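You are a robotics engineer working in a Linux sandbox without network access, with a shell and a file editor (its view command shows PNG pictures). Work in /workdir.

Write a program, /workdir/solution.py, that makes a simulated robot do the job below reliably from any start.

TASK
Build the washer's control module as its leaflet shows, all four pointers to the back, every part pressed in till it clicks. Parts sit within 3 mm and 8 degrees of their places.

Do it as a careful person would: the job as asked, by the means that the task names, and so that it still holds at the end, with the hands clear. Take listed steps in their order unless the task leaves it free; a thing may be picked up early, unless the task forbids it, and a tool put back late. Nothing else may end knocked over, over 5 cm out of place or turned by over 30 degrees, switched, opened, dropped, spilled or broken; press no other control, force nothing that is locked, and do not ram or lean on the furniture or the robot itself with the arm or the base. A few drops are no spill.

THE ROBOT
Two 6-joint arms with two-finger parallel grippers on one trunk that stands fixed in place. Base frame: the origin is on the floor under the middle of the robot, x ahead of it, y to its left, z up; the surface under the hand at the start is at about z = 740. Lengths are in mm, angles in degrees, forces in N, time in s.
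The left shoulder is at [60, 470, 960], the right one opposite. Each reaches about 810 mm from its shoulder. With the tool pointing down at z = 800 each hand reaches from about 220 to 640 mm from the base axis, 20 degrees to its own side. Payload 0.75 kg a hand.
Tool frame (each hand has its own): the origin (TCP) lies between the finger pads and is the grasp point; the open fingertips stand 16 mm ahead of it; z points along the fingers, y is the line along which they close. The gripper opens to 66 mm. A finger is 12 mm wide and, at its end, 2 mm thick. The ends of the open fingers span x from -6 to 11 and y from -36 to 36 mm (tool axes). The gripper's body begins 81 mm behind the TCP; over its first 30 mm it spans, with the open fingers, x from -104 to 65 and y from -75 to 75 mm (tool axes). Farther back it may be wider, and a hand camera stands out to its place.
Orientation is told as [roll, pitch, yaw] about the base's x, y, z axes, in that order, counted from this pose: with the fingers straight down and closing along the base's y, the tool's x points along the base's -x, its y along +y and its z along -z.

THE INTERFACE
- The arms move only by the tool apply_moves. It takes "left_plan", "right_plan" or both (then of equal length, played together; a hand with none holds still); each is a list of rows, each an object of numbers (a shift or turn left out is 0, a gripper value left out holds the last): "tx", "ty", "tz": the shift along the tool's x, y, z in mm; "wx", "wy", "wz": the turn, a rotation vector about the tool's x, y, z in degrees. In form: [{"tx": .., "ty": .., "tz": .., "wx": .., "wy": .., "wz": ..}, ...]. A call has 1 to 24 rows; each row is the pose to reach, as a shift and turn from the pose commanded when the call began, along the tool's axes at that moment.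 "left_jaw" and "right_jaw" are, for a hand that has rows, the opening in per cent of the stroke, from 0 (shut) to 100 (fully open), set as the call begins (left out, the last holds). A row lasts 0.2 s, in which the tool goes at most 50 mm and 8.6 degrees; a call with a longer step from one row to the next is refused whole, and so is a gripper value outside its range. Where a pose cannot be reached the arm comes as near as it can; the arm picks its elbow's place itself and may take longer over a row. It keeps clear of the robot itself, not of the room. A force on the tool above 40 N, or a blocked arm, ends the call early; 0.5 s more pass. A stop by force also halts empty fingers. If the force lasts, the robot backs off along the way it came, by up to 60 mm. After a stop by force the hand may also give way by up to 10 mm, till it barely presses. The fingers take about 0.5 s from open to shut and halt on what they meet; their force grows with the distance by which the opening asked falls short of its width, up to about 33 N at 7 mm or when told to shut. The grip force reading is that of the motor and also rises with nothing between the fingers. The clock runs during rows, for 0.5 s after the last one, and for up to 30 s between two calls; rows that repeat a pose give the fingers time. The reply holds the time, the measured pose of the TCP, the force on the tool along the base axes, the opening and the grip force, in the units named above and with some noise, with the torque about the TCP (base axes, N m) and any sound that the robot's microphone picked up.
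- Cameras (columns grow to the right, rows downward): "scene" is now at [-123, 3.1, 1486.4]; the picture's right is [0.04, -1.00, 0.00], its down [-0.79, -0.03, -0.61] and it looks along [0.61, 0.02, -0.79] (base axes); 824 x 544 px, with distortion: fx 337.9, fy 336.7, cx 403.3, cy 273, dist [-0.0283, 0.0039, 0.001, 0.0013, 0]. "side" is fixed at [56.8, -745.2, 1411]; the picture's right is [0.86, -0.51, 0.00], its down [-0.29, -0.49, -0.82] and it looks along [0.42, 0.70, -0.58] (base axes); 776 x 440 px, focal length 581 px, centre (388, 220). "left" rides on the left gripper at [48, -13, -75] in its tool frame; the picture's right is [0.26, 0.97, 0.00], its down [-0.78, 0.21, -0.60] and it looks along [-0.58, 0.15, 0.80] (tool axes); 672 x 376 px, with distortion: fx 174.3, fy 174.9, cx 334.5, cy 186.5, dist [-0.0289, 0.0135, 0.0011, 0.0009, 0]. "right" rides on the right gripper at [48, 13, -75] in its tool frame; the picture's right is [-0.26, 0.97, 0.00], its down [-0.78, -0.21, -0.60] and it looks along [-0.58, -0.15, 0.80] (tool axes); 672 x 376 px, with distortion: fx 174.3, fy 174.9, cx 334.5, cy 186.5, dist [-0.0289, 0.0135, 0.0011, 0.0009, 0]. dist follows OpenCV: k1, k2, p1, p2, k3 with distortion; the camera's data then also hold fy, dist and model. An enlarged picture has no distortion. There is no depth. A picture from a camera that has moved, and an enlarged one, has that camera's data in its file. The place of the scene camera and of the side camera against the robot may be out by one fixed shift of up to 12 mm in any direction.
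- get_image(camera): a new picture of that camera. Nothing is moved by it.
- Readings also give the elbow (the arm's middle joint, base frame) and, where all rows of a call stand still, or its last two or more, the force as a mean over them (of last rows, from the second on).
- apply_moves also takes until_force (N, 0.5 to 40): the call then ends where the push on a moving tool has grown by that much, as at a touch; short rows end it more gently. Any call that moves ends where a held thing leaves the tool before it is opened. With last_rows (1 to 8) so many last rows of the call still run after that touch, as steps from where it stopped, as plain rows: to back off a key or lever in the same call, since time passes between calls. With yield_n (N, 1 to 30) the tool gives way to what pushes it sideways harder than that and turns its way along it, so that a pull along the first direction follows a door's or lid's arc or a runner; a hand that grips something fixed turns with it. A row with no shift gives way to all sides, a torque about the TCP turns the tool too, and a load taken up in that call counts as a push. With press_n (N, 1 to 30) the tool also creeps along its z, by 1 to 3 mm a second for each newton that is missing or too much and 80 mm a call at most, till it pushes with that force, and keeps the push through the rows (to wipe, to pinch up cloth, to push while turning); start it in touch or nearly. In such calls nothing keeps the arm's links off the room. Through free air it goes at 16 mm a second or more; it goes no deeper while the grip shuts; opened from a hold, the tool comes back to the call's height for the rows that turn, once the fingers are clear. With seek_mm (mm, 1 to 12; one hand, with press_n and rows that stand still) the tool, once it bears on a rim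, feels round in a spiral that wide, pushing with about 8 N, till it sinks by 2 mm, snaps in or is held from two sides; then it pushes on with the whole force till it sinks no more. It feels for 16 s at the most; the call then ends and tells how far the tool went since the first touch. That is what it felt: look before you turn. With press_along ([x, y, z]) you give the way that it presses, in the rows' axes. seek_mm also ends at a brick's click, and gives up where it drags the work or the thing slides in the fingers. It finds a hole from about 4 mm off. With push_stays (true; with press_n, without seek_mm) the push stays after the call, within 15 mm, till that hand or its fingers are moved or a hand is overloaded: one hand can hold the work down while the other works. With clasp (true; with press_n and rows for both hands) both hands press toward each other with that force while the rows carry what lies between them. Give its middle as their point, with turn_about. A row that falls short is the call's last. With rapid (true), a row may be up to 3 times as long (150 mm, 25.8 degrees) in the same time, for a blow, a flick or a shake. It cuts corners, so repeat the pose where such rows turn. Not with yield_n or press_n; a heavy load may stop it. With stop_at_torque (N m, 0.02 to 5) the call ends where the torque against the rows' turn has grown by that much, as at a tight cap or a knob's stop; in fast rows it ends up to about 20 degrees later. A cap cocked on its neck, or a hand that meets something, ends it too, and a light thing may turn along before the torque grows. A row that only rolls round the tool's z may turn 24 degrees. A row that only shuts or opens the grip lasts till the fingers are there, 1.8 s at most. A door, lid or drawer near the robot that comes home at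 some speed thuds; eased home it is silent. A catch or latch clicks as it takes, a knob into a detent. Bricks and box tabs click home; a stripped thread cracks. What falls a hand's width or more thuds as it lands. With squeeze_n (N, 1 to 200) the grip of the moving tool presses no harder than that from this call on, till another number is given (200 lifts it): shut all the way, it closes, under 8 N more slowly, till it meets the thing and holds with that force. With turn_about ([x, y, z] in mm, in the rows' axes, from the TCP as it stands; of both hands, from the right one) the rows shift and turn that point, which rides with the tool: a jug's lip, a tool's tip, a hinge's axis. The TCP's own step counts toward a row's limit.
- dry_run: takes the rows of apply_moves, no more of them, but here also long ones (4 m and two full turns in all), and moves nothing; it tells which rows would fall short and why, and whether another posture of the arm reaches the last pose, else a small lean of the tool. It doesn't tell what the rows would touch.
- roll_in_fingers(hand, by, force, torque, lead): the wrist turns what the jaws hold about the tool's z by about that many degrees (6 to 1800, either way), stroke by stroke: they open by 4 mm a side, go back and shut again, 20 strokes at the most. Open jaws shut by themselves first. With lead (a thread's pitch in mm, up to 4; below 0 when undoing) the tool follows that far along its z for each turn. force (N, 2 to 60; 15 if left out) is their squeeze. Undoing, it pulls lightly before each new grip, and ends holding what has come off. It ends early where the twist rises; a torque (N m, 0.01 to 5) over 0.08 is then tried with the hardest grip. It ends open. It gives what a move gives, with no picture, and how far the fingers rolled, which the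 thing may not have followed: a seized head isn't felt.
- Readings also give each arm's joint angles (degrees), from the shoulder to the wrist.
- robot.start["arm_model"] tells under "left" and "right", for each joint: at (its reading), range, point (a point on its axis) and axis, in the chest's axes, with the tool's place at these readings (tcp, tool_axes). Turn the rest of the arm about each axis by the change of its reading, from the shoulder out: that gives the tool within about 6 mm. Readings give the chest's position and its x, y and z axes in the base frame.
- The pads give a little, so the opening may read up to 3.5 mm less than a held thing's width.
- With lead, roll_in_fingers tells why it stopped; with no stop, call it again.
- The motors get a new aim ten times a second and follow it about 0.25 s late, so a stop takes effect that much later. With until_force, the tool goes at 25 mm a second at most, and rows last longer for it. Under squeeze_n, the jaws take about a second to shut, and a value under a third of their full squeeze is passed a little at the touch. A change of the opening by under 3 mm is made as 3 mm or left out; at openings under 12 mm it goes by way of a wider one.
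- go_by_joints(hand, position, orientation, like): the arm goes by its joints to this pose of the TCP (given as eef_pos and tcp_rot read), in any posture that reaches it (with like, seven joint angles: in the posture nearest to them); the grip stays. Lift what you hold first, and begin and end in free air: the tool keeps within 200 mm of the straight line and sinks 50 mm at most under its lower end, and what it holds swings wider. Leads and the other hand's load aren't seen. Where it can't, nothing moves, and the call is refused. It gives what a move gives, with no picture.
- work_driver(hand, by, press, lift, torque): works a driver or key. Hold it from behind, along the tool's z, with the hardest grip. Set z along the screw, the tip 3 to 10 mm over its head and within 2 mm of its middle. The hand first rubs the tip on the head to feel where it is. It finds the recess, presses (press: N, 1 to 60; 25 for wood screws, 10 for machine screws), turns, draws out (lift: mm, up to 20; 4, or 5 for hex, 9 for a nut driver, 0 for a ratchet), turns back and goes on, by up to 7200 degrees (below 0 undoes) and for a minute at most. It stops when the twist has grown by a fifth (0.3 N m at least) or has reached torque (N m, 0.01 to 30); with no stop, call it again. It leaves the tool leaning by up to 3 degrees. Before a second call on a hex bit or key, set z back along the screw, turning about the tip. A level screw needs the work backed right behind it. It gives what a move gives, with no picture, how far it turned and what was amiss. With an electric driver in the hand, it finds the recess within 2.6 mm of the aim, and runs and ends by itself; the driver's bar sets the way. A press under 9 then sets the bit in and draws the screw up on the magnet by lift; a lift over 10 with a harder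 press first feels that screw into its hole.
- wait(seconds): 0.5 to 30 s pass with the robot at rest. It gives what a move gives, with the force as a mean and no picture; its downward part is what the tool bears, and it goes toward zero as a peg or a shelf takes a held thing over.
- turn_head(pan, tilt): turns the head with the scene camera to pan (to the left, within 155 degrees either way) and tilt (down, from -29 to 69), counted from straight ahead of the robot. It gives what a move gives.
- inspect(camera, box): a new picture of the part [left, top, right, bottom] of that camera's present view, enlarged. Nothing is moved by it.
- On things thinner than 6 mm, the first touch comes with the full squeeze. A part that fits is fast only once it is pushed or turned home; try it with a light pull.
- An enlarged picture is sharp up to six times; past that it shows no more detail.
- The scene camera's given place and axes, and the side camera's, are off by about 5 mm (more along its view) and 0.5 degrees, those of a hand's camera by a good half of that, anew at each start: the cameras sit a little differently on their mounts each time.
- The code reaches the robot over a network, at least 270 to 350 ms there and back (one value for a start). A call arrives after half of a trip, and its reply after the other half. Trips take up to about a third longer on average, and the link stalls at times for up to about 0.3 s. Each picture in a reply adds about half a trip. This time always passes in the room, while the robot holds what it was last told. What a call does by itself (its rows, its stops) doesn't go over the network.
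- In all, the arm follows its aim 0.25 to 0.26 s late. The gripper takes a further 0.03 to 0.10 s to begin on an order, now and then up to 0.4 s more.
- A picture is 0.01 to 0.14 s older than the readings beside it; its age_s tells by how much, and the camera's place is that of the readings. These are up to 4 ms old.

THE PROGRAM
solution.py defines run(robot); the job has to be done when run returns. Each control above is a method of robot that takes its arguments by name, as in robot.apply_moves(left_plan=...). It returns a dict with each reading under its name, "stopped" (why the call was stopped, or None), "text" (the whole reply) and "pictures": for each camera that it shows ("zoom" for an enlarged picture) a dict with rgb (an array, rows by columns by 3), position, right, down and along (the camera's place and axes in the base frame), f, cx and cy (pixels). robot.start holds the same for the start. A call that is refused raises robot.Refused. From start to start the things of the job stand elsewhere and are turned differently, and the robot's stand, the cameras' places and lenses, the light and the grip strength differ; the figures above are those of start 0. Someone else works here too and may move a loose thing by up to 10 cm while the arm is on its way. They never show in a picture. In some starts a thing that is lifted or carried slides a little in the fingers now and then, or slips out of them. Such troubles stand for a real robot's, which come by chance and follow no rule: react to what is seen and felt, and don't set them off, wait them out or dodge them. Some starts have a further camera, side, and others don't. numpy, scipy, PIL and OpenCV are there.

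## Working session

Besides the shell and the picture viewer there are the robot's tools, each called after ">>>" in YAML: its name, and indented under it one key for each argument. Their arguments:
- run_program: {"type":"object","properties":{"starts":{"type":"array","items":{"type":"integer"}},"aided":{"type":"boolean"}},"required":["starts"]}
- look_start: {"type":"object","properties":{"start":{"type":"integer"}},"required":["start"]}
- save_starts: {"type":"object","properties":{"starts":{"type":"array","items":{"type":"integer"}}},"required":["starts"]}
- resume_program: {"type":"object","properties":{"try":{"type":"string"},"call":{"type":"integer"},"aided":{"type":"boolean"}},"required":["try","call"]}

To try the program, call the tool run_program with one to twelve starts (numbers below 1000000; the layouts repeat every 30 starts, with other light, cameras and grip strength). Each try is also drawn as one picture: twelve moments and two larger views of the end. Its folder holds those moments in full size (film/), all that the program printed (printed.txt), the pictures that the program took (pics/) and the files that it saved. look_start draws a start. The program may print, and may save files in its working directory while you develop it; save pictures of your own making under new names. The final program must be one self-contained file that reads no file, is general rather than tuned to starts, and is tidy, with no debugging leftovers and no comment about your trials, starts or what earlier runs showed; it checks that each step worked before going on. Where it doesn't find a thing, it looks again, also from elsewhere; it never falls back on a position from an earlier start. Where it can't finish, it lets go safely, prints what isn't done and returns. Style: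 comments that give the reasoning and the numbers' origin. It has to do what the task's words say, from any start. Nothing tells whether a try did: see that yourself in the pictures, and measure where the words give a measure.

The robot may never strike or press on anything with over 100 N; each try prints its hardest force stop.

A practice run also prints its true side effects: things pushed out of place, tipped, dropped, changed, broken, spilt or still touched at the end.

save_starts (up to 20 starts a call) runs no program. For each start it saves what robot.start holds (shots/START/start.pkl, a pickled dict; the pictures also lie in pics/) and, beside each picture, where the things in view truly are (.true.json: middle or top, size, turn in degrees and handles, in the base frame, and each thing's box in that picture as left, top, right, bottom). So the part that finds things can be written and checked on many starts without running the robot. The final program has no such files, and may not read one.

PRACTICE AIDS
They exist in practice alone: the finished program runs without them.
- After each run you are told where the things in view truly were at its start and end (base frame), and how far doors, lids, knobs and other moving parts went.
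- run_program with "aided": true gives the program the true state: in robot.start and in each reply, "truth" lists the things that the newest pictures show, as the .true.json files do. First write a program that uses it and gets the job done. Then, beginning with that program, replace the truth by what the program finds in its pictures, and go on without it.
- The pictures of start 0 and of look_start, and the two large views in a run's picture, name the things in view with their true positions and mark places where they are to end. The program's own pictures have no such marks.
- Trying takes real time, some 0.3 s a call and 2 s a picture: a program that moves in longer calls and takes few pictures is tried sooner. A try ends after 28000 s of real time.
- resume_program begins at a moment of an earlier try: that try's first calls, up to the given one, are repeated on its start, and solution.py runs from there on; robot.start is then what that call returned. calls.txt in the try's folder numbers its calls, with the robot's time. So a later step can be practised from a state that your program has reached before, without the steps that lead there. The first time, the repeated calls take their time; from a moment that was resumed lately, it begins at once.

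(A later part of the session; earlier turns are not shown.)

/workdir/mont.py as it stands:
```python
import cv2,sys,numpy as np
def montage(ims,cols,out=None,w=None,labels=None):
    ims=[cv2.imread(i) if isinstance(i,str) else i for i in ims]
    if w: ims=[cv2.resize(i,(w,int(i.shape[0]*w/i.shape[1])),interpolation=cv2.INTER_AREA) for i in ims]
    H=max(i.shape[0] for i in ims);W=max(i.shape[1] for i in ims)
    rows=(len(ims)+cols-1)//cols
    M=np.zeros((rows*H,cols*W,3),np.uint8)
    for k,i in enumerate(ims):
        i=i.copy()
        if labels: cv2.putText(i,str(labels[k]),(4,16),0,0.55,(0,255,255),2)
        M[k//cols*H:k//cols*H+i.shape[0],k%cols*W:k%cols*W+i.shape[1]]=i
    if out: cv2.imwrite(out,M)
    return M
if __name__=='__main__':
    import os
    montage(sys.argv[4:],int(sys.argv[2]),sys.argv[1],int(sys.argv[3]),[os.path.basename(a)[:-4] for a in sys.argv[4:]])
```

```bash
cd /workdir && cat src/h_plan.py
```

```text
# ---------------------------------------------------------------------------------------------
# Planning: which arm takes a part how, and where it is set down on the way if one grasp won't do.
# Costs are in one unit throughout; a whole extra move costs MOVE_COST.
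# ---------------------------------------------------------------------------------------------

MOVE_COST = 7.0
NARROW, WIDE = 1.6, 4.0  # the air beside each finger in a tight place, and where there is room
KEY_POINTS = np.r_[np.flatnonzero(HAND_POINTS[:, 2] == TIP[2])[::3],
                   np.flatnonzero(HAND_SIDES == 0)[::7]]
FINGERS = HAND_SIDES != 0


Move = collections.namedtuple("Move", "cost arm grasp width target")


class Room:
    """A relief with safety margins: small for the fingers, larger for the hand's body."""

    def __init__(self, bench, relief):
        self.relief, self.shunned = relief, bench.shunned
        self.tight, self.easy, self.body = (relief.grown(margin) for margin in (1, 2, 7))
        self.body.z[np.arange(Relief.SIZE[0]) + Relief.ORIGIN[0] > bench.limit] = 2000


class Grasps:
    """Ways to hold a thing: the tool's poses in its axes, the widths, and how poor each hold is.

    Plans are made with full margins. A grasp never comes out quite as planned, so one that has been
    decided on is judged with a slack of 1, which uses up some of them."""

    def __init__(self, poses, widths, costs, slack=0):
        self.poses, self.widths, self.costs = (np.array(a, float) for a in (poses, widths, costs))
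        self.slack = slack

    def only(self, index):
        return Grasps(self.poses[index], self.widths[index], self.costs[index])

    def points(self, tools, index, air, which=np.s_[:]):
        """The hand's points at some of the grasps, with air beside each finger."""
        spread = (self.widths[index, None] / 2 + air) * HAND_SIDES[which]
        return HAND_POINTS[which] @ np.swapaxes(tools[index, :3, :3], 1, 2) \
            + tools[index, None, :3, 3] + spread[..., None] * tools[index, None, :3, 1]

    def crowding(self, T, room, wanted=True):
        """What each grasp on the thing at pose T costs for lack of room; infinite if it hits."""
        tools, slack = T @ self.poses, self.slack
        lean = np.degrees(np.arccos(-tools[:, 2, 2].clip(-1, 1)))
        costs = np.full(len(tools), np.inf)
        live = np.flatnonzero((lean < 58 + 10 * slack) & (np.abs(tools[:, 2, 1]) < 0.6) & wanted)
        live = live[room.relief.gap(self.points(tools, live, NARROW, KEY_POINTS)) > -slack]
        tight = (room.relief if slack else room.tight).gap(self.points(tools, live, NARROW, FINGERS))
        easy = room.easy.gap(self.points(tools, live, WIDE, FINGERS))
        body = room.body.gap(self.points(tools, live, 0, ~FINGERS))
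        cost = 0.4 * (3 - easy).clip(0, 4) + 1.0 * (2 - tight).clip(0, 2) \
            + 0.25 * (12 - body).clip(0) + 3 * (1 + tools[live, 2, 2]) \
            + 0.15 * (lean[live] - 48).clip(0, 10)
        costs[live] = np.where((tight > 0.4 - slack) & (body > 3 - 3 * slack), cost, np.inf)
        return costs

    def prices(self, arms, T, room):
        """What it costs each arm to use each grasp on the thing at pose T; infinite if it can't."""
        tools = T @ self.poses
        down = np.flatnonzero(tools[:, 2, 2] < -0.35)
        costs = np.full((len(arms), len(tools)), np.inf)
        for row, arm in zip(costs, arms):
            row[down] = sum(arm.strain(shift(0, 0, z) @ tools[down], self.slack) / 2 for z in (0, 70))
            for tool in (tool for who, tool in room.shunned if who is arm):
                # What has failed is likely to fail again within 15 mm and 22 degrees.
                row += 4 * ((np.linalg.norm(tools[:, :3, 3] - tool[:3, 3], axis=1) < 15)
                            & (np.einsum("kij,ij->k", tools[:, :3, :3], tool[:3, :3]) > 2.85))
        return costs + self.crowding(T, room, np.isfinite(costs).any(0))

    def cheapest(self, arms, prices, target=None):
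        a, k = np.unravel_index((prices + self.costs).argmin(), prices.shape)
        return Move(prices[a, k] + self.costs[k], arms[a], self.poses[k], self.widths[k], target)


def feasible(arm, grasp, width, T, room):
    """Whether a grasp that has been decided on can be used on the thing at pose T."""
    return np.isfinite(Grasps([grasp], [width], [0], 1).prices([arm], T, room)).all()


def side_grasps(kind, middle, size):
    """The fingers touch with their last few millimetres, so these must lie well on the faces."""
    edge, pad = np.linspace(-0.5, 0.5, 9) * TIP_WIDTH, np.arange(12)
    steep = np.arange(75, 180, 30) if kind.round else np.arange(60, 180, 15)
    leans = np.r_[np.arange(0, 60, 7.5), steep] if kind.name in KINDS else np.arange(0, 56, 5)
    for azimuth in range(0, 180, 20 if kind.round else 90):
        length, width = size[:2] if azimuth < 90 else size[1::-1]
        back = 0 if kind.round else np.clip(length / 2 - 3.5, 0, 3)
        ups = np.unique(np.round(np.linspace(0, 1, 3) * max(size[2] / 2 - 3.5, 0)))
        for lean, u, z in itertools.product(np.union1d(leans, -leans), {-back, 0, back}, ups):
            c, s = np.cos(np.radians(lean)), np.sin(np.radians(lean))
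            if u * s > 0.3 * back:  # off the middle only toward the hand
                continue
            z = z if abs(lean) <= 90 else -z
            inset = np.minimum(length / 2 - np.abs(u + edge * c), size[2] / 2 - np.abs(z + edge * s))
            held = np.mean((inset / 3.5).clip(0, 1))
            # The deeper the fingers go, the more of their pads bears on the faces.
            deep = np.mean((np.abs(u - pad * s) < length / 2) & (np.abs(z + pad * c) < size[2] / 2))
            tip = middle + about(2, azimuth) @ (u, 0, z)
            # A board that is held far from its middle droops; a clip's plate is thin.
            cost = 5 * (1 - held) + 1.5 * (1 - deep) + np.linalg.norm(middle[:2]) / 25 \
                + 4 * (kind.name == "clip" and middle[2] < 3)
            for roll in (0, 180) if held > 0.55 and deep > 0.28 else ():
                yield tool_pose(tip, azimuth, lean, roll), width, cost


def rough_grasps(part):
    """Grasps about a part's middle at any yaw, whatever faces or corners the pads then meet. They
    will do to fetch a part that lies too far out, or too awkwardly, for a clean one."""
    points, found = apply(part.T, part.kind.shape.corners) - part.middle, []
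    low, high = points[:, 2].min(), points[:, 2].max()
    for azimuth, lean, roll, z in itertools.product(
            range(0, 360, 6), range(0, 57, 4), (0, 180), (low + 5.5, (low + high) / 2, high - 3.5)):
        closing = about(2, azimuth) @ EY
        span = points @ closing
        tip = part.middle + closing * (span.max() + span.min()) / 2 + EZ * z
        found.append((inverse(part.T) @ tool_pose(tip, azimuth, lean, roll), np.ptp(span),
                      np.ptp(span) / 4 + max(z, 0) / 2))
    return Grasps(*zip(*found))


@functools.lru_cache(None)
def grasps_of(kind):
    every = Grasps(*zip(*(grasp for handle in kind.handles for grasp in side_grasps(kind, *handle))))
    near = FINGERS & (HAND_POINTS[:, 2] > -10)
    index = np.arange(len(every.poses))
    for air in (1.0, WIDE):  # the fingers must miss the rest of the thing
        index = index[~np.concatenate(
            [kind.shape.holds(every.points(every.poses, chunk, air, near), 0.8).any(1)
             for chunk in np.array_split(index, len(index) // 200 + 1)])]
    return every.only(index)


@functools.lru_cache(None)
def punches_of(kind):
    """Ways to press on a thing's top with the ends of both fingers."""
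    middle, size = kind.handles[0]
    opening, found = np.clip(min(size[:2]) - 7, 0, 14), []
    for azimuth, lean, roll in itertools.product(range(0, 360, 15), range(0, 45, 4), (0, 180)):
        # A leaning hand bears on the low corners of its fingers; they go over the middle.
        low = TIP_WIDTH / 2 * (lean > 0) * about(2, azimuth) @ about(1, -lean) @ EX
        found.append((tool_pose(middle + EZ * size[2] / 2 + low, azimuth, lean, roll),
                      opening - 2 * NARROW, (lean / 10) ** 2))
    return Grasps(*zip(*found))


class Target:
    """A pose to bring a part to. Into a seat or a nest of a holder it has to be threaded."""

    def __init__(self, T, holder=None, seat=None):
        self.T, self.holder, self.seat = T, holder, seat

    def turned(self, turn):
        return Target(self.T @ turn, self.holder, self.holder and self.seat @ turn)


class Stations:
    """The poses on a grid over the mat, and in the nests, in which a kind of part can wait."""

    def __init__(self, kind, arms, bench):
        self.targets, self.extra, self.arms, self.tray = [], [], arms, bench.tray
        self.floor = Room(bench, Relief(bench.level))
        spots = apply(bench.tray, [(x, y, 0) for x in range(-195, 80, 38)
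                                   for y in range(-315, 316, 45)])
        spots = spots[bench.clearance(spots) > 18]
        self.groups = []  # the stations of a group differ in nothing but place and yaw
        for k, rest in enumerate(kind.rests):
            if rest[2, 2] > -0.5 or kind.name == "clip":  # only a clip needs to stand on its head
                poses = [kind.resting(k, yaw, x, y, bench.level)
                         for x, y, _ in spots for yaw in range(0, 360, 45)]
                self.groups.append(np.arange(len(poses)) + len(self.targets))
                self.targets += map(Target, poses)
                # A knob may roll, and a clip rocks on the end of its plate.
                self.extra += [6 if k and (kind.round or kind.name == "clip") else 0] * len(poses)
        self.flat = len(self.targets)
        for (top, pitch), turn in itertools.product(NESTS, kind.turns):
            if kind.pins and kind.pitch <= pitch < kind.pitch + 3:
                seat = shift(top) @ turn
                self.groups.append(np.array([len(self.targets)]))
                self.targets.append(Target(bench.tray @ seat, bench.stand, seat))
                self.extra.append(3)
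        self.poses = np.array([target.T for target in self.targets]).reshape(-1, 4, 4)
        self.table = self.prices(grasps_of(kind))

    def prices(self, grasps):
        """As Grasps.prices for every station, but as if nothing stood near."""
        table = np.full((len(self.targets), len(self.arms), len(grasps.poses)), np.inf, np.float32)
        for group in self.groups:
            crowding = grasps.crowding(self.poses[group[0]], self.floor)
            for k in np.flatnonzero(np.isfinite(crowding)):
                tools = self.poses[group] @ grasps.poses[k]
                for a, arm in enumerate(self.arms):
                    near = np.linalg.norm(tools[:, :3, 3] - HAND * tools[:, :3, 2] - arm.shoulder,
                                          axis=1) < UPPER_ARM + FOREARM
                    table[group[near], a, k] = arm.strain(tools[near], grasps.slack) + crowding[k]
        return table


class Route:
    """The cheapest ways for a part to one of some goals, directly or by way of stations."""

    def __init__(self, job, part, goals, reserved=None):
        """reserved is a relief of what has to stay free. With it the first move is to a station."""
        self.job, self.part, self.goals, self.reserved = job, part, goals, reserved
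        self.arms, self.grasps = job.arms, grasps_of(part.kind)
        self.room = Room(job.bench, job.bench.relief(part))
        self.ends = self.at_goals(self.grasps)
        self.stations = None

    def at_goals(self, grasps):
        return np.array([grasps.prices(self.arms, goal.T, self.room) for goal in self.goals])

    def open_stations(self):
        self.stations = stations = self.job.stations(self.part.kind)
        self.table = stations.table.copy()
        bench, kind = self.job.bench, self.part.kind
        spots = stations.poses[:, :3, :3] @ kind.middle + stations.poses[:, :3, 3]
        relief = self.room.relief if self.reserved is None \
            else Relief(np.maximum(self.room.relief.z, self.reserved.z))
        air = bench.clearance(spots, relief) - kind.radius
        # A nest is free if nothing stands higher than itself within the part's own width.
        air[stations.flat:] = 20 + bench.clearance(spots[stations.flat:], relief, 10.5) - kind.radius
        self.extra = np.where(air > 10, stations.extra + (30 - air).clip(0) / 10, np.inf)
        self.extra[stations.flat:][air[stations.flat:] < 20] = np.inf

    def worth(self, finish, which=np.s_[:]):
        """What it costs to set the part down at stations, and to finish from there."""
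        leave = (self.table[which] + np.float32(finish + self.grasps.costs)).min((-2, -1))
        if self.reserved is not None:  # out of the way matters even if no way onward is known yet
            leave = np.minimum(leave, 30)
        return np.float32(MOVE_COST + self.extra[which] + leave)

    def finish(self):
        """What it costs to finish with each arm and grasp, over two more stations at the most."""
        finish = self.ends.min(0)
        for _ in range(2):
            finish = np.minimum(finish, (self.table + self.worth(finish)[:, None, None]).min(0))
        return finish

    def best(self, hold=None):
        """The next move, or None. If the part is in a hand, the move goes on from that hold."""
        move = min((self.best_as(turn, hold) for turn in self.part.kind.turns),
                   key=lambda move: move.cost)
        return move if np.isfinite(move.cost) else None

    def best_as(self, turn, hold):
        """The best move if the part is taken to be turned about its Z, which makes no odds."""
        if hold is None:
            grasps, ends = self.grasps, self.ends
            start = grasps.prices(self.arms, self.part.T @ turn, self.room)
        else:
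            grasps = Grasps([turn @ hold.grasp], [hold.width], [0], 1)
            start = np.array([[0 if arm is hold.arm else np.inf] for arm in self.arms])
            ends = self.at_goals(grasps)
        doubtful = hold is not None and hold.doubtful  # such a hold only does to lay the part down
        direct = np.inf if doubtful or self.reserved is not None else 0
        move = min((grasps.cheapest(self.arms, start + end + direct, goal)
                    for end, goal in zip(ends, self.goals)), key=lambda move: move.cost)
        if move.cost > MOVE_COST + 2 + 5 * grasps.slack and np.isfinite(start).any() \
                and self.part.kind.name in KINDS:
            if self.stations is None:
                self.open_stations()
            first = self.table if hold is None else self.stations.prices(grasps)
            finish = self.finish()
            hopes = (start + grasps.costs + first).min((1, 2)) + self.worth(finish)
            hopes[self.stations.flat:] += np.inf if doubtful else 0
            # The table knows no neighbours, so the most hopeful stations are priced anew.
            for t in np.argsort(hopes)[:30]:
                if not hopes[t] < move.cost - 0.7:
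                    break
                target = self.stations.targets[t]
                self.table[t] = self.grasps.prices(self.arms, target.T, self.room)
                there = self.table[t] if hold is None \
                    else grasps.prices(self.arms, target.T, self.room)
                move = min(move, grasps.cheapest(self.arms, start + there + self.worth(finish, t),
                                                 target), key=lambda move: move.cost)
        return move._replace(grasp=turn @ move.grasp, target=move.target.turned(turn))
```

```bash
cd /workdir && cat tmp/fs.py core.py; ls runs/030_start*/v*_seat.pkl | wc -l; cat tmp/hs2.py | head -40
```

```text
import sys,time; sys.path.insert(0,'/workdir/tmp')
from hs import *
cv2.setNumThreads(1)
def bench_of(state):
    b=Bench(state['tray']); allp=[]
    for name,own,worth,holder,clicked in state['parts']:
        p=b.carriers[name] if name in CARRIERS else Part(KINDS[name],own,worth)
        p.own,p.clicked,p.holder=own,clicked,holder and b.carriers[holder]
        if name in KINDS: b.parts.append(p)
        allp.append(p)
    return b,allp
def one(f):
    v=loadp(f); k=KINDS[v.kind]; b,allp=bench_of(v.state); t=time.time()
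    g=None if v.index is None else allp[v.index]
    p=b.identify([k],[v],g.middle if g else v.point,*([g] if g else []),guess=g)
    r=dict(f=f,name=v.name,kind=v.kind,T=p.T,worth=p.worth,guess=g and g.T,t=time.time()-t,line=getattr(v,'line',''))
    if p.T is not None:
        covers=b.covers(v,p.middle,*([g] if g else [])); sp=Spot(v,p.middle,b.things(*([g] if g else [])))
        r.update(e=err(v,k,p.T),e0=g and err(v,k,g.T),share=fit([sp.sharp],k.shape,p.T,np.full(6,.01),covers,(2,))[1],support=support(sp.sharp,k,p.T,covers),gain=sp.gain(k,p.T)/k.area,move=g and distance(g.alike(p.T),g.T))
    return r
if __name__=='__main__':
    from multiprocessing import Pool
    F=sorted(glob.glob('runs/%s_start*/v*_find.pkl'%sys.argv[1]))[::int(sys.argv[3]) if len(sys.argv)>3 else 1]
    R=Pool(2).map(one,F,4); pickle.dump(R,open(sys.argv[2],'wb')); print(len(R),'time',np.mean([r['t'] for r in R]))
import glob,os,pickle
_here=os.path.dirname(os.path.abspath(__file__))
for _f in sorted(glob.glob(_here+'/src/[a-y]_*.py')):
    exec(compile(open(_f).read(),_f,'exec'))
np.set_printoptions(precision=2,suppress=True,linewidth=160)
from mont import montage
def load(f):
    p=pickle.load(open(f+'.pkl','rb')); p['rgb']=cv2.imread(f+'.png')[...,::-1].copy(); v=View(p); v.meta=p; v.name=os.path.basename(f); return v
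def loadv(f):
    f=f[:-3] if f.endswith('.vw') else f
    v=View.__new__(View); vars(v).update(pickle.load(open(f+'.vw','rb'))); v.rgb=cv2.imread(f+'.png')[...,::-1].copy()
    v.image=cv2.GaussianBlur(v.rgb.astype(np.float32),(0,0),0.8); v.name=os.path.basename(f)
    v.white=getattr(v,'white',np.full(3,200.))
    v.covers=[(fingers_shape(v.opening),v.tool,1.5)] if hasattr(v,'opening') else []
    return v
173
import sys,time; sys.path.insert(0,'/workdir/tmp')
from hs import *
cv2.setNumThreads(1)
def one(f):
    v=loadp(f); k={**KINDS,**CARRIERS}[v.kind]
    h=Hold(None,Part(k,None),inverse(v.expected)@v.tool,10); t=time.time()
    F,slid=h.examine(v); w=h.others; T=F.T
    e=lambda T: (err(v,k,T) if v.kind in KINDS else None) or (np.nan,np.nan)
    return dict(f=f,name=v.name,kind=v.kind,T=T,share=F.share,slid=slid,e0=e(v.expected),e=e(T),w=w[0].support,F=tuple(F),lead=max(w[2]),t=time.time()-t,move=distance(T,v.expected),
      flip=max([-99]+[l for o,l in zip(w[1],w[2]) if distance(o.T,v.expected)[1]>75]))
if __name__=='__main__':
    from multiprocessing import Pool
    R=Pool(2).map(one,sorted(glob.glob('runs/%s_start*/v*_hold.pkl'%sys.argv[1])))
    pickle.dump(R,open('tmp/hs.pkl','wb'))
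    print('time',np.mean([r['t'] for r in R]))
    for r in R:
        if r['slid'] or r['e'][0]>4.5 or abs(r['e'][1])>6 or r['share']<.55 or r['flip']>-4:
            print(r['name'],r['kind'],'SLID' if r['slid'] else '','exp %.1f %.0f'%r['e0'],'-> %.1f %.0f'%r['e'],'share %.2f w %.0f lead %.0f flip %.0f'%(r['share'],r['w'],r['lead'],r['flip']),'move %.1f %.0f'%r['move'])
```

```bash
cd /workdir && sed -n 1,300p src/d_view.py
```

```text
# ---------------------------------------------------------------------------------------------
# Pictures, and fitting shapes to them by their edges.
# ---------------------------------------------------------------------------------------------

class View:
    """A picture without distortion. T is the camera's pose: x right, y down, z along."""

    def __init__(self, picture):
        self.rgb = np.ascontiguousarray(picture["rgb"])
        self.f, self.centre = float(picture["f"]), np.array([picture["cx"], picture["cy"]], float)
        axes = np.c_[picture["right"], picture["down"], picture["along"]]
        self.T = pose(Rotation.from_matrix(axes).as_matrix(), picture["position"])
        self.height, self.width = self.rgb.shape[:2]
        if picture.get("dist") is not None:
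            K = np.array([[self.f, 0, self.centre[0]],
                          [0, picture.get("fy", self.f), self.centre[1]], [0, 0, 1]])
            plain = K.copy()
            plain[1, 1] = self.f
            self.rgb = cv2.undistort(self.rgb, K, np.asarray(picture["dist"], float), None, plain)
        self.image = cv2.GaussianBlur(self.rgb.astype(np.float32), (0, 0), 0.8)
        self.covers = []               # what stands before this camera itself
        self.white = np.full(3, 200.0)  # how white looks to it

    def lens(self):
        return np.array([[self.f, 0, self.centre[0]], [0, self.f, self.centre[1]], [0, 0, 1]])

    def facing(self, point, size, grain):
        """What this camera would show if turned to a point: size mm, at grain mm to a pixel."""
        eye, count = self.T[:3, 3], int(size / grain)
        along = unit(point - eye)
        right = unit(np.cross(self.T[:3, 1], along))
        axes = np.c_[right, np.cross(along, right), along]
        f = np.linalg.norm(point - eye) / grain
        fine = int(np.clip(self.f / f, 1, 4))  # drawn finer first, so that no detail aliases
        middle = (count * fine - 1) / 2
        back = self.lens() @ self.T[:3, :3].T @ axes @ np.linalg.inv(
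            [[f * fine, 0, middle], [0, f * fine, middle], [0, 0, 1]])
        rgb = cv2.warpPerspective(self.rgb, back, (count * fine,) * 2,
                                  flags=cv2.INTER_LINEAR | cv2.WARP_INVERSE_MAP)
        return self.derived(cv2.resize(rgb, (count, count), interpolation=cv2.INTER_AREA), f,
                            np.full(2, (count - 1) / 2), axes)

    def scaled(self, scale):
        rgb = cv2.resize(self.rgb, None, fx=scale, fy=scale, interpolation=cv2.INTER_AREA)
        return self.derived(rgb, self.f * scale, (self.centre + 0.5) * scale - 0.5, self.T[:3, :3])

    def derived(self, rgb, f, centre, axes):
        view = View(dict(rgb=rgb, f=f, cx=centre[0], cy=centre[1], position=self.T[:3, 3],
                         right=axes[:, 0], down=axes[:, 1], along=axes[:, 2]))
        view.covers, view.white = self.covers, self.white
        return view

    def outline(self, corners):
        """The outline of a convex solid, cut off 10 mm before the camera, in 1/16 pixels."""
        seen = (corners - self.T[:3, 3]) @ self.T[:3, :3]
        near = seen[:, 2] < 10
        if near.all():
            return np.full((1, 1, 2), -99, np.int32)
        if near.any():
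            a, way = seen[near][:, None], seen[~near] - seen[near][:, None]
            seen = np.r_[seen[~near], (a + way * (10 - a[..., 2:]) / way[..., 2:]).reshape(-1, 3)]
        return cv2.convexHull((self.pixels(seen) * 16).round().astype(np.int32))

    def paint(self, image, corners, value):
        cv2.fillConvexPoly(image, self.outline(corners), value, shift=4)

    def cast(self, shape, T, depth, labels, label):
        """Draws a shape into a picture of depths, and label(colour) where it is the nearest."""
        into = inverse(T) @ self.T
        for corners, planes, colour in shape.solids:
            u, v, width, height = cv2.boundingRect(self.outline(apply(T, corners)) // 16)
            us = np.arange(max(u, 0), min(u + width + 1, self.width))
            vs = np.arange(max(v, 0), min(v + height + 1, self.height))
            if not (len(us) and len(vs)):
                continue
            across, down = (us - self.centre[0]) / self.f, (vs[:, None] - self.centre[1]) / self.f
            enter, leave = np.float32(0), np.float32(1e5)
            for (nx, ny, nz), outside in zip(planes[:, :3] @ into[:3, :3],
                                             planes[:, :3] @ into[:3, 3] + planes[:, 3]):
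                rate = np.float32(nx * across + nz + 1e-7) + np.float32(ny * down)
                cross = np.float32(-outside) / np.where(rate == 0, np.float32(1e-9), rate)
                enter = np.maximum(enter, np.where(rate < 0, cross, 0))
                leave = np.minimum(leave, np.where(rate < 0, 1e5, cross))
            window = np.s_[vs[0]:vs[-1] + 1, us[0]:us[-1] + 1]
            front = (enter < leave) & (enter < depth[window])
            depth[window][front], labels[window][front] = enter[front], label(colour)

    def pixels(self, points):
        """Where points, given in the camera's axes, lie in the picture."""
        return points[..., :2] / np.maximum(points[..., 2:], 1.0) * self.f + self.centre

    def project(self, points):
        return self.pixels(apply(inverse(self.T), points))

    def inside(self, uv, border=0):
        return ((uv[..., 0] >= border) & (uv[..., 0] < self.width - 1 - border)
                & (uv[..., 1] >= border) & (uv[..., 1] < self.height - 1 - border))

    def rays(self, uv):
        flat = (np.asarray(uv, float) - self.centre) / self.f
        return unit(np.concatenate([flat, np.ones_like(flat[..., :1])], -1)) @ self.T[:3, :3].T

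    def on_level(self, uv, z):
        rays = self.rays(uv)
        return self.T[:3, 3] + rays * ((z - self.T[2, 3]) / rays[..., 2:])

    def colours(self, uv):
        uv = uv.astype(np.float32).reshape(len(uv), -1, 2)
        return cv2.remap(self.image, uv[..., 0], uv[..., 1], cv2.INTER_LINEAR,
                         borderMode=cv2.BORDER_REPLICATE)


def edge_points(edges, index, along, eye):
    """Points on edges, moved out over the rounding: to the outline, or to the crease's middle."""
    e = edges[index]
    points = e[:, 0:3] + along[:, None] * (e[:, 3:6] - e[:, 0:3])
    way = unit(e[:, 3:6] - e[:, 0:3])
    sight = eye - points
    middle = unit(e[:, 6:9] + e[:, 9:12])
    across = unit(np.cross(way, sight))
    across *= np.where((across * middle).sum(1) < 0, -1, 1)[:, None]
    outline = ((e[:, 6:9] * sight).sum(1) > 0) != ((e[:, 9:12] * sight).sum(1) > 0)
    return points + e[:, 12:13] * np.where(outline[:, None], across, middle), way, outline


class Samples:
    """Points along those edges of a shape at pose T that a view shows.

    Covers are (shape, pose, margin) of other things that may stand in the way."""

    def __init__(self, view, shape, T, covers=(), spacing=5.0, limit=900):
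        edges = shape.edges
        to_camera = inverse(view.T) @ T
        self.eye = eye = inverse(to_camera)[:3, 3]
        sight = unit(eye - (edges[:, 0:3] + edges[:, 3:6]) / 2)
        first, second = (edges[:, 6:9] * sight).sum(1), (edges[:, 9:12] * sight).sum(1)
        shown = np.where(edges[:, 13] > 0, (first > 0) != (second > 0), (first > 0) | (second > 0))
        ends = apply(to_camera, edges[:, :6].reshape(-1, 2, 3))
        shown &= (edges[:, 14] > 0) & (ends[..., 2].max(1) > 20)
        ends[..., 2] = ends[..., 2].clip(20)
        length = np.linalg.norm(np.diff(view.pixels(ends), axis=1)[:, 0], axis=1)
        count = np.where(shown, np.round(length / spacing + 0.2), 0).clip(0, 300).astype(int)
        index = np.repeat(np.arange(len(edges)), count)
        along = (np.arange(len(index)) - np.repeat(np.cumsum(count) - count, count) + 0.5)
        along = along / count[index]
        points, way, outline = edge_points(edges, index, along, eye)
        seen = apply(to_camera, points)
        keep = np.flatnonzero(view.inside(view.pixels(seen), 4) & (seen[:, 2] > 20))
        keep = keep[::1 + len(keep) // (2 * limit)]
        keep = keep[~shape.hides(points[keep] + 0.3 * unit(eye - points[keep])
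                                 + edges[index[keep], 12:13] * unit(eye - points[keep]) * 2, eye)]
        for other, where, margin in covers:
            into = inverse(where) @ T
            keep = keep[~other.hides(apply(into, points[keep]), apply(into, eye), margin)]
        self.index, self.along, self.outline = index[keep], along[keep], outline[keep]
        self.points, self.way = points[keep], way[keep]
        # Where a rounded crease shows depends on the light.
        self.weight = edges[self.index, 14] / np.where(self.outline, 1, 1 + edges[self.index, 12] ** 4)

    def place(self, view, T, points=None):
        """The samples' pixels and the unit normals of their edges there."""
        to_camera = inverse(view.T) @ T
        points = self.points if points is None else points
        uv = view.pixels(apply(to_camera, points))
        tangent = unit(view.pixels(apply(to_camera, points + 0.1 * self.way)) - uv)
        return uv, np.c_[-tangent[:, 1], tangent[:, 0]]

    def slopes(self, view, T, normals):
        """How the samples move along their normals per mm and per degree of the shape's motion."""
        to_camera = inverse(view.T) @ T
        p = apply(to_camera, self.points)
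        push = np.c_[normals, -(normals * p[:, :2]).sum(1) / p[:, 2]] * (view.f / p[:, 2:])
        push = push @ to_camera[:3, :3]
        return np.c_[push, np.cross(self.points, push) * np.pi / 180]


class Profiles:
    """The colour steps that cross each sample's normal within a reach in pixels."""

    def __init__(self, view, uv, normals, reach):
        steps = np.arange(-reach - 2, reach + 3, dtype=float)
        line = uv[:, None] + steps[:, None] * normals[:, None]
        aside = np.c_[normals[:, 1], -normals[:, 0]][:, None]
        colour = sum(view.colours(line + k * aside) for k in (-2, 0, 2)) / 3
        step = np.linalg.norm(colour[:, 2:] - colour[:, :-2], axis=2) / 2
        before, here, after = step[:, :-2], step[:, 1:-1], step[:, 2:]
        peak = (here > before) & (here >= after) & view.inside(line[:, 2:-2], 1)
        bend = np.minimum(before - 2 * here + after, -1e-6)
        self.offset = steps[2:-2] + np.clip((before - after) / (2 * bend), -0.5, 0.5)
        # A step counts against the light where it lies, so that dark things have edges too.
        contrast = here / (1.5 + 0.02 * colour[:, 2:-2].mean(2))
        self.strength = np.where(peak, contrast ** 2 / (1 + contrast ** 2), 0) \
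            * (1 + 0.15 * np.log1p(contrast))

    def nearest(self, moved, width):
        """For each sample, the offset and the worth of the best step near where it now lies."""
        worth = self.strength * np.exp(-0.5 * ((self.offset - moved[:, None]) / width) ** 2)
        best = worth.argmax(1)
        rows = np.arange(len(best))
        return self.offset[rows, best], worth[rows, best]


def support(view, kind, T, covers=()):
    """The length, in mm, of a thing's edges that a view bears out, less that which it doesn't: in
    all, and of what stands out below and above its body.

    Unlike a share, this prefers the pose that explains more of the picture."""
    samples = Samples(view, kind.shape, T, [*covers, *view.covers], 3.0)
    if len(samples.points) < 5:
        return 0.0, 0.0
    uv, normals = samples.place(view, T)
    worth = Profiles(view, uv, normals, 5).nearest(np.zeros(len(uv)), 1.5)[1].clip(0, 1)
    # Edges that lie on each other in the picture count once.
    crowd = np.exp(-cdist(uv, uv, "sqeuclidean") / 18) * (normals @ normals.T) ** 2
    depth = apply(inverse(view.T) @ T, samples.points)[:, 2]
    borne = np.sqrt(samples.weight) * (2 * worth - 1) * 7.5 / crowd.sum(1).clip(2.5) * depth / view.f
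    return borne.sum(), borne[np.abs(samples.points[:, 2] - kind.middle[2]) > kind.middle[2] + 0.5].sum()


def draw(view, shape, T, covers=(), image=None, colour=(0, 255, 255)):  # DEV
    image = view.rgb[..., ::-1].copy() if image is None else image  # DEV
    s = Samples(view, shape, T, covers, 4.0, 4000)  # DEV
    for u, v in s.place(view, T)[0]:  # DEV
        cv2.circle(image, (int(round(u * 8)), int(round(v * 8))), 5, colour, -1, cv2.LINE_AA, 3)  # DEV
    return image  # DEV


def direction_maps(view, blur):
    """Eight maps of how strongly the picture has an edge of each direction at each place."""
    dx = cv2.Sobel(view.image, cv2.CV_32F, 1, 0) / 8
    dy = cv2.Sobel(view.image, cv2.CV_32F, 0, 1) / 8
    xx, yy, xy = (dx * dx).sum(2), (dy * dy).sum(2), (dx * dy).sum(2)
    contrast = (xx + yy) / (2.0 + 0.03 * view.image.mean(2)) ** 2
    strength = contrast / (1 + contrast)
    angle = 0.5 * np.arctan2(2 * xy, xx - yy)
    spread = np.ones((2 * int(blur) + 1,) * 2, np.uint8)
    maps = [strength * np.cos(angle - k * np.pi / 8) ** 8 for k in range(8)]
    maps = np.array([cv2.GaussianBlur(cv2.dilate(m.astype(np.float32), spread), (0, 0), blur)
                     for m in maps])
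    return maps - 0.7 * maps.mean(0)  # clutter has edges of all directions, and earns little


def slide(view, shape, guesses, reach, covers=(), stride=3):
    """Slides the edges of each guessed pose over the picture. Returns (score, pose), best first."""
    maps = direction_maps(view, stride * 0.7)
    reach = int(reach // stride * stride)
    maps = np.pad(maps, ((0, 0), (reach, reach), (reach, reach)))
    found = []
    for T in guesses:
        samples = Samples(view, shape, T, [*covers, *view.covers], 7.0, 250)
        if len(samples.points) < 12:
            continue
        uv, normals = samples.place(view, T)
        kinds = np.round(np.arctan2(normals[:, 1], normals[:, 0]) / (np.pi / 8)).astype(int) % 8
        total = sum(w * maps[k, v:v + 2 * reach + 1:stride, u:u + 2 * reach + 1:stride]
                    for (u, v), k, w in zip(np.round(uv).astype(int), kinds, samples.weight))
        row, column = np.unravel_index(total.argmax(), total.shape)
        before, after = view.rays([uv.mean(0), uv.mean(0) + np.array([column, row]) * stride - reach])
        swing = rot(np.degrees(np.cross(before, after)))  # a slide is a turn about the camera
        eye = view.T[:3, 3]
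        found.append((total.max() / samples.weight.sum(), pose(swing, eye - swing @ eye) @ T))
    return sorted(found, key=lambda item: -item[0])


def fit(views, shape, T, spread, covers=(), widths=(8, 5, 3, 2, 1.5), prior=None):
    """Moves a shape until its edges lie on the pictures' edges.

    spread is the doubt in the prior pose (T, if none is given): six standard deviations along and
    about the shape's own axes, or their covariance. Returns the pose, the share of the edges that
    the pictures bear out, and the covariance that is left."""
    prior = T if prior is None else prior
    spread = np.asarray(spread, float)
    trust = np.diag(spread ** -2.0) if spread.ndim == 1 else np.linalg.inv(spread)
    share, normal = 0.0, trust
    for width in widths:
        parts = []
        for view in views:
            samples = Samples(view, shape, T, [*covers, *view.covers])
            if len(samples.points) >= 5:
                uv, normals = samples.place(view, T)
                parts.append((samples.slopes(view, T, normals), samples.weight,
                              Profiles(view, uv, normals, int(3 * width) + 1)))
        if not parts:
            return T, 0.0, np.linalg.inv(trust)
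        slopes = np.vstack([part[0] for part in parts])
        weight = np.concatenate([part[1] for part in parts])
        off, step = motion_of(inverse(prior) @ T), np.zeros(6)
        for _ in range(5):
            matches = [profiles.nearest(rows @ step, width) for rows, _, profiles in parts]
            offset, worth = (np.concatenate(column) for column in zip(*matches))
            miss = offset - slopes @ step
            # Neighbouring samples err together: about five count as one measurement.
            w = weight * worth / (1 + (miss / (0.6 * width)) ** 2) / (5 * (0.5 * width) ** 2)
            normal = trust + slopes.T @ (slopes * w[:, None])
            step = np.linalg.solve(normal, slopes.T @ (w * offset) - trust @ off)
        T = T @ nudge(step)
        share = (weight * worth.clip(0, 1)).sum() / weight.sum()
    return T, share, np.linalg.inv(normal)
```

```bash
cd /workdir && cat tmp/hs.py; sed -n 1,110p src/c_models.py | cut -c1-140 | head -120
```

```text
"""offline hold set"""
import sys; sys.path.insert(0,'/workdir')
from core import *
import json,re
NM={'nylon clip':'clip','jumper plug':'jumper','plug-in fuse':'fuse','display module':'display','cycle dial':'dial','option knob':'knob'}
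def true_tray(n):
    T=[t for f in glob.glob('/workdir/shots/%d/pics/*.true.json'%(n%30)) for t in json.load(open(f))['things']]
    mb=[t for t in T if t['name'].startswith('main')][0]['centre']; return np.array([mb[0]-36,mb[1]-230,751.])
def loadp(f):
    d=pickle.load(open(f,'rb')); v=View.__new__(View); vars(v).update(d)
    v.rgb=cv2.imdecode(d['jpg'],1)[...,::-1].copy(); v.image=cv2.GaussianBlur(v.rgb.astype(np.float32),(0,0),0.8)
    v.covers=[(fingers_shape(v.opening),v.tool,1.5)] if 'opening' in d else []
    v.start=int(re.search(r'start(\d+)',f).group(1)); v.name='%d/%s'%(v.start,os.path.basename(f)[1:5]); return v
def err(v,kind,T,tray=None):
    L=[t for t in v.truth if NM.get(t['name'],t['name'])==kind.name]
    if not L: return None
    c=apply(inverse(v.tray if tray is None else tray)@T,(0,0,(kind.height-kind.pins)/2))+true_tray(v.start)
    t=min(L,key=lambda t:np.linalg.norm(t['centre']-c))
    return np.linalg.norm(c-t['centre']),angle_between(T[:3,2],EZ)-t['tilt']
if __name__=='__main__':
    crops=[];labels=[]
    for f in sorted(glob.glob('runs/028_start*/v*_hold.pkl')):
        v=loadp(f)
        if v.kind not in KINDS: continue
        k=KINDS[v.kind]; e=err(v,k,v.expected)
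        if e and (e[0]>3.5 or abs(e[1])>6):
            print(v.name,v.kind,'exp %.1f %.0f'%e,'slid %.1f %.0f'%err(v,k,v.slid))
            crops.append(draw(v,k.shape,v.expected,v.covers)[20:360,150:520]); labels.append(v.name+' '+v.kind)
    montage(crops,8,'tmp/o.png',250,labels)
# ---------------------------------------------------------------------------------------------
# The things of the job. Their sizes were measured in close pictures; where they are is found anew
# in each run. Every thing has X to the back, Y to the left and Z up when it is built in.
# ---------------------------------------------------------------------------------------------

class Kind:
    """A kind of thing. Handles are the boxes on it, as (middle, size), that the fingers may take.

    A loose part's origin is the middle of the face that comes to rest on its seat."""

    def __init__(self, name, shape, handles, entry, pins=0.0, pitch=0.0, ups=(EZ,), round=False):
        self.name, self.shape, self.pins, self.pitch, self.round = name, shape, pins, pitch, round
        self.entry = entry  # how far above its seat it begins to engage
        self.turns = [np.eye(4), spin(180)] if pins else [np.eye(4)]  # these look and fit alike
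        self.handles = [(np.array(middle, float), np.array(size, float)) for middle, size in handles]
        self.height = self.handles[0][0][2] + self.handles[0][1][2] / 2
        self.middle = np.array([0, 0, self.height / 2])
        self.radius = np.linalg.norm(shape.corners - self.middle, axis=1).max()
        self.colours = list(dict.fromkeys(solid[2] for solid in shape.solids))
        self.colour = self.colours[0]
        edges = shape.edges[shape.edges[:, 13] == 0]
        self.probes = np.unique(np.round(np.vstack(  # points all over it, about 3 mm apart
            [np.linspace(e[0:3], e[3:6], int(np.linalg.norm(e[3:6] - e[0:3]) / 3) + 2)
             + e[12] * (e[6:9] + e[9:12]) * 0.8 for e in edges]), 1), axis=0)
        self.area = ConvexHull(shape.corners[shape.corners[:, 2] >= 0]).area / 4  # mean silhouette
        # The turns about its middle that leave its body looking the same and only move its pins.
        middle, size = self.handles[0]
        self.lookalikes = [shift(middle) @ pose(R) @ shift(-middle) for R in (
            rot(EX * 90), rot(EX * 180), rot(EX * 270), rot(EY * 90), rot(EY * 270))
            if pins and np.abs(np.abs(R @ size) - size).max() < 2.5]
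        # How it can rest on a flat top, by the axis that then points up; the usual way first.
        # A plug may also stay tilted, on the tip of one blade and the edge beside that.
        aslant = [unit((0, pins, (self.handles[0][1][1] - pitch - 0.5) / 2))] if pins else []
        self.rests, self.tilts = ([pose(Rotation.align_vectors([EZ], [up])[0].as_matrix())
                                   for up in axes] for axes in (ups, aslant))

    def resting(self, rest, yaw, x, y, level):
        """Its pose with its middle over (x, y) when it rests on a level."""
        T = spin(yaw) @ self.rests[rest] @ shift(-self.middle)
        return shift(x, y, level - apply(T, self.shape.corners)[:, 2].min()) @ T


def knob_kind(name, width, height=18.5):
    shape, r = Shape(), width / 2
    shape.cone(0, 0, 0, height - 1.2, r, r - 0.2, "white", 32, (0.3, 0.5))
    shape.cone(0, 0, height - 1.2, height, r - 0.2, r - 1.3, "white", 32, (0, 1))
    shape.box(0.475 * r, 0, height, height + 0.3, 0.83 * r, 2.2, "red")  # the pointer
    shape.cone(0, 0, -0.1, 0, 3.5, 3.5, "black", 8, weight=0)            # the hole for the shaft
    return Kind(name, shape, [((0, 0, height / 2), (width, width, height))], 14.3,
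                ups=(EZ, -EZ, EX), round=True)


def plug_kind(name, colour, size, pins=7.0, pitch=7.0, radius=0.8):
    """A box on two blades."""
    shape, (length, width, height) = Shape(), size
    foot, ups, blade = 0.0, [EX, EY, -EZ], (4.5 if pitch < 8 else 5.5)
    if name == "clip":  # its plate makes it lean when it lies
        foot, ups = 3.0, [unit((0, 1, -0.085)), unit((1, 0, -0.48)), -EZ]
        shape.box(0, 0, 0, foot, 26, 14, colour, radius)
    shape.box(0, 0, max(foot - 1, 0), height, length, width, colour, radius)
    if name == "display":  # it can stand on its blades, and its digits tell which face is the top
        ups.insert(0, EZ)
        shape.box(0, 0, height, height + 0.1, 9, 14, "red", weight=0)
    if name == "jumper":  # the loop on its top could pass for pins
        shape.wire(np.array([(0, y, height + z) for y, z in (
            (-3.5, 0), (-3.5, 3), (-2.5, 5.5), (0, 6.5), (2.5, 5.5), (3.5, 3), (3.5, 0))]), EX, 1.0)
    for y in (-pitch / 2, pitch / 2):
        neck, tip = rectangle(0, y, 2 - pins, blade, 1.2), rectangle(0, y, -pins, blade / 2, 0.5)
        shape.box(0, y, 2 - pins, 0, blade, 1.2, "brass", weight=0.5)
        shape.solid(np.r_[neck, tip], "brass")
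        shape.outline(tip, -EZ, 0.5)
        for a, b in zip(neck, tip):
            shape.line(a, b, EX * np.sign(a[0]), EY * np.sign(a[1] - y), weight=0.5)
    handles = [((0, 0, (foot + height) / 2), (length, width, height - foot))]
    if name == "clip":  # the pads may reach over the edges of its plate
        handles.append(((0, 0, foot / 2), (26, 14, 12)))
    return Kind(name, shape, handles, pins, pins, pitch, ups)


KINDS = {kind.name: kind for kind in (
    plug_kind("clip", "cream", (12, 12, 17), radius=0.6),
    plug_kind("black relay", "black", (16, 20, 20), 8, 10),
    plug_kind("blue relay", "blue", (16, 20, 20), 8, 10),
    plug_kind("jumper", "red", (12, 15, 15)),
    plug_kind("fuse", "orange", (10, 15, 17)),
    plug_kind("display", "black", (20, 28, 13), 8, 12),
    plug_kind("green key", "green", (13, 18, 11), radius=1.8),
    plug_kind("yellow key", "yellow", (13, 18, 11), radius=1.8),
    plug_kind("blue key", "blue", (13, 18, 11), radius=1.8),
    knob_kind("dial", 38),
    knob_kind("knob", 21))}

BOARD_THICKNESS = 1.7
RIB_TOP = 14.0  # the housing's origin is on the mat, a board's in the middle of its upper face
BOARD_PLACES = {"main board": shift(37, 0, RIB_TOP + BOARD_THICKNESS),
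                "knob board": shift(-37, 0, RIB_TOP + BOARD_THICKNESS)}

# The leaflet's steps 3 to 7: the part, what carries its socket, and its seat on that.
STEPS = (
    (("clip", "housing", (0, 62, 16.1)), ("clip", "housing", (0, -62, 16.1))),
    (("blue relay", "main board", (6, 30, 10.5)), ("blue relay", "main board", (6, -30, 10.5)),
     ("black relay", "main board", (6, 58, 10.5)), ("black relay", "main board", (6, -58, 10.5))),
    (("jumper", "main board", (-14, 78, 10.5)), ("fuse", "main board", (14, -78, 10.5))),
    (("green key", "knob board", (-14, -16, 9.5)), ("yellow key", "knob board", (-14, -44, 9.5)),
     ("blue key", "knob board", (-14, -72, 9.5)), ("display", "knob board", (2, 16, 10.5))),
    (("knob", "knob board", (13, -44, 6)), ("knob", "knob board", (13, -16, 6)),
     ("knob", "knob board", (13, -72, 6)), ("dial", "knob board", (2, 56, 6))))
SOCKET_WIDTHS = {"relay": 20, "display": 21, "key": 14.1, "jumper": 15, "fuse": 15, "clip": 15}
```

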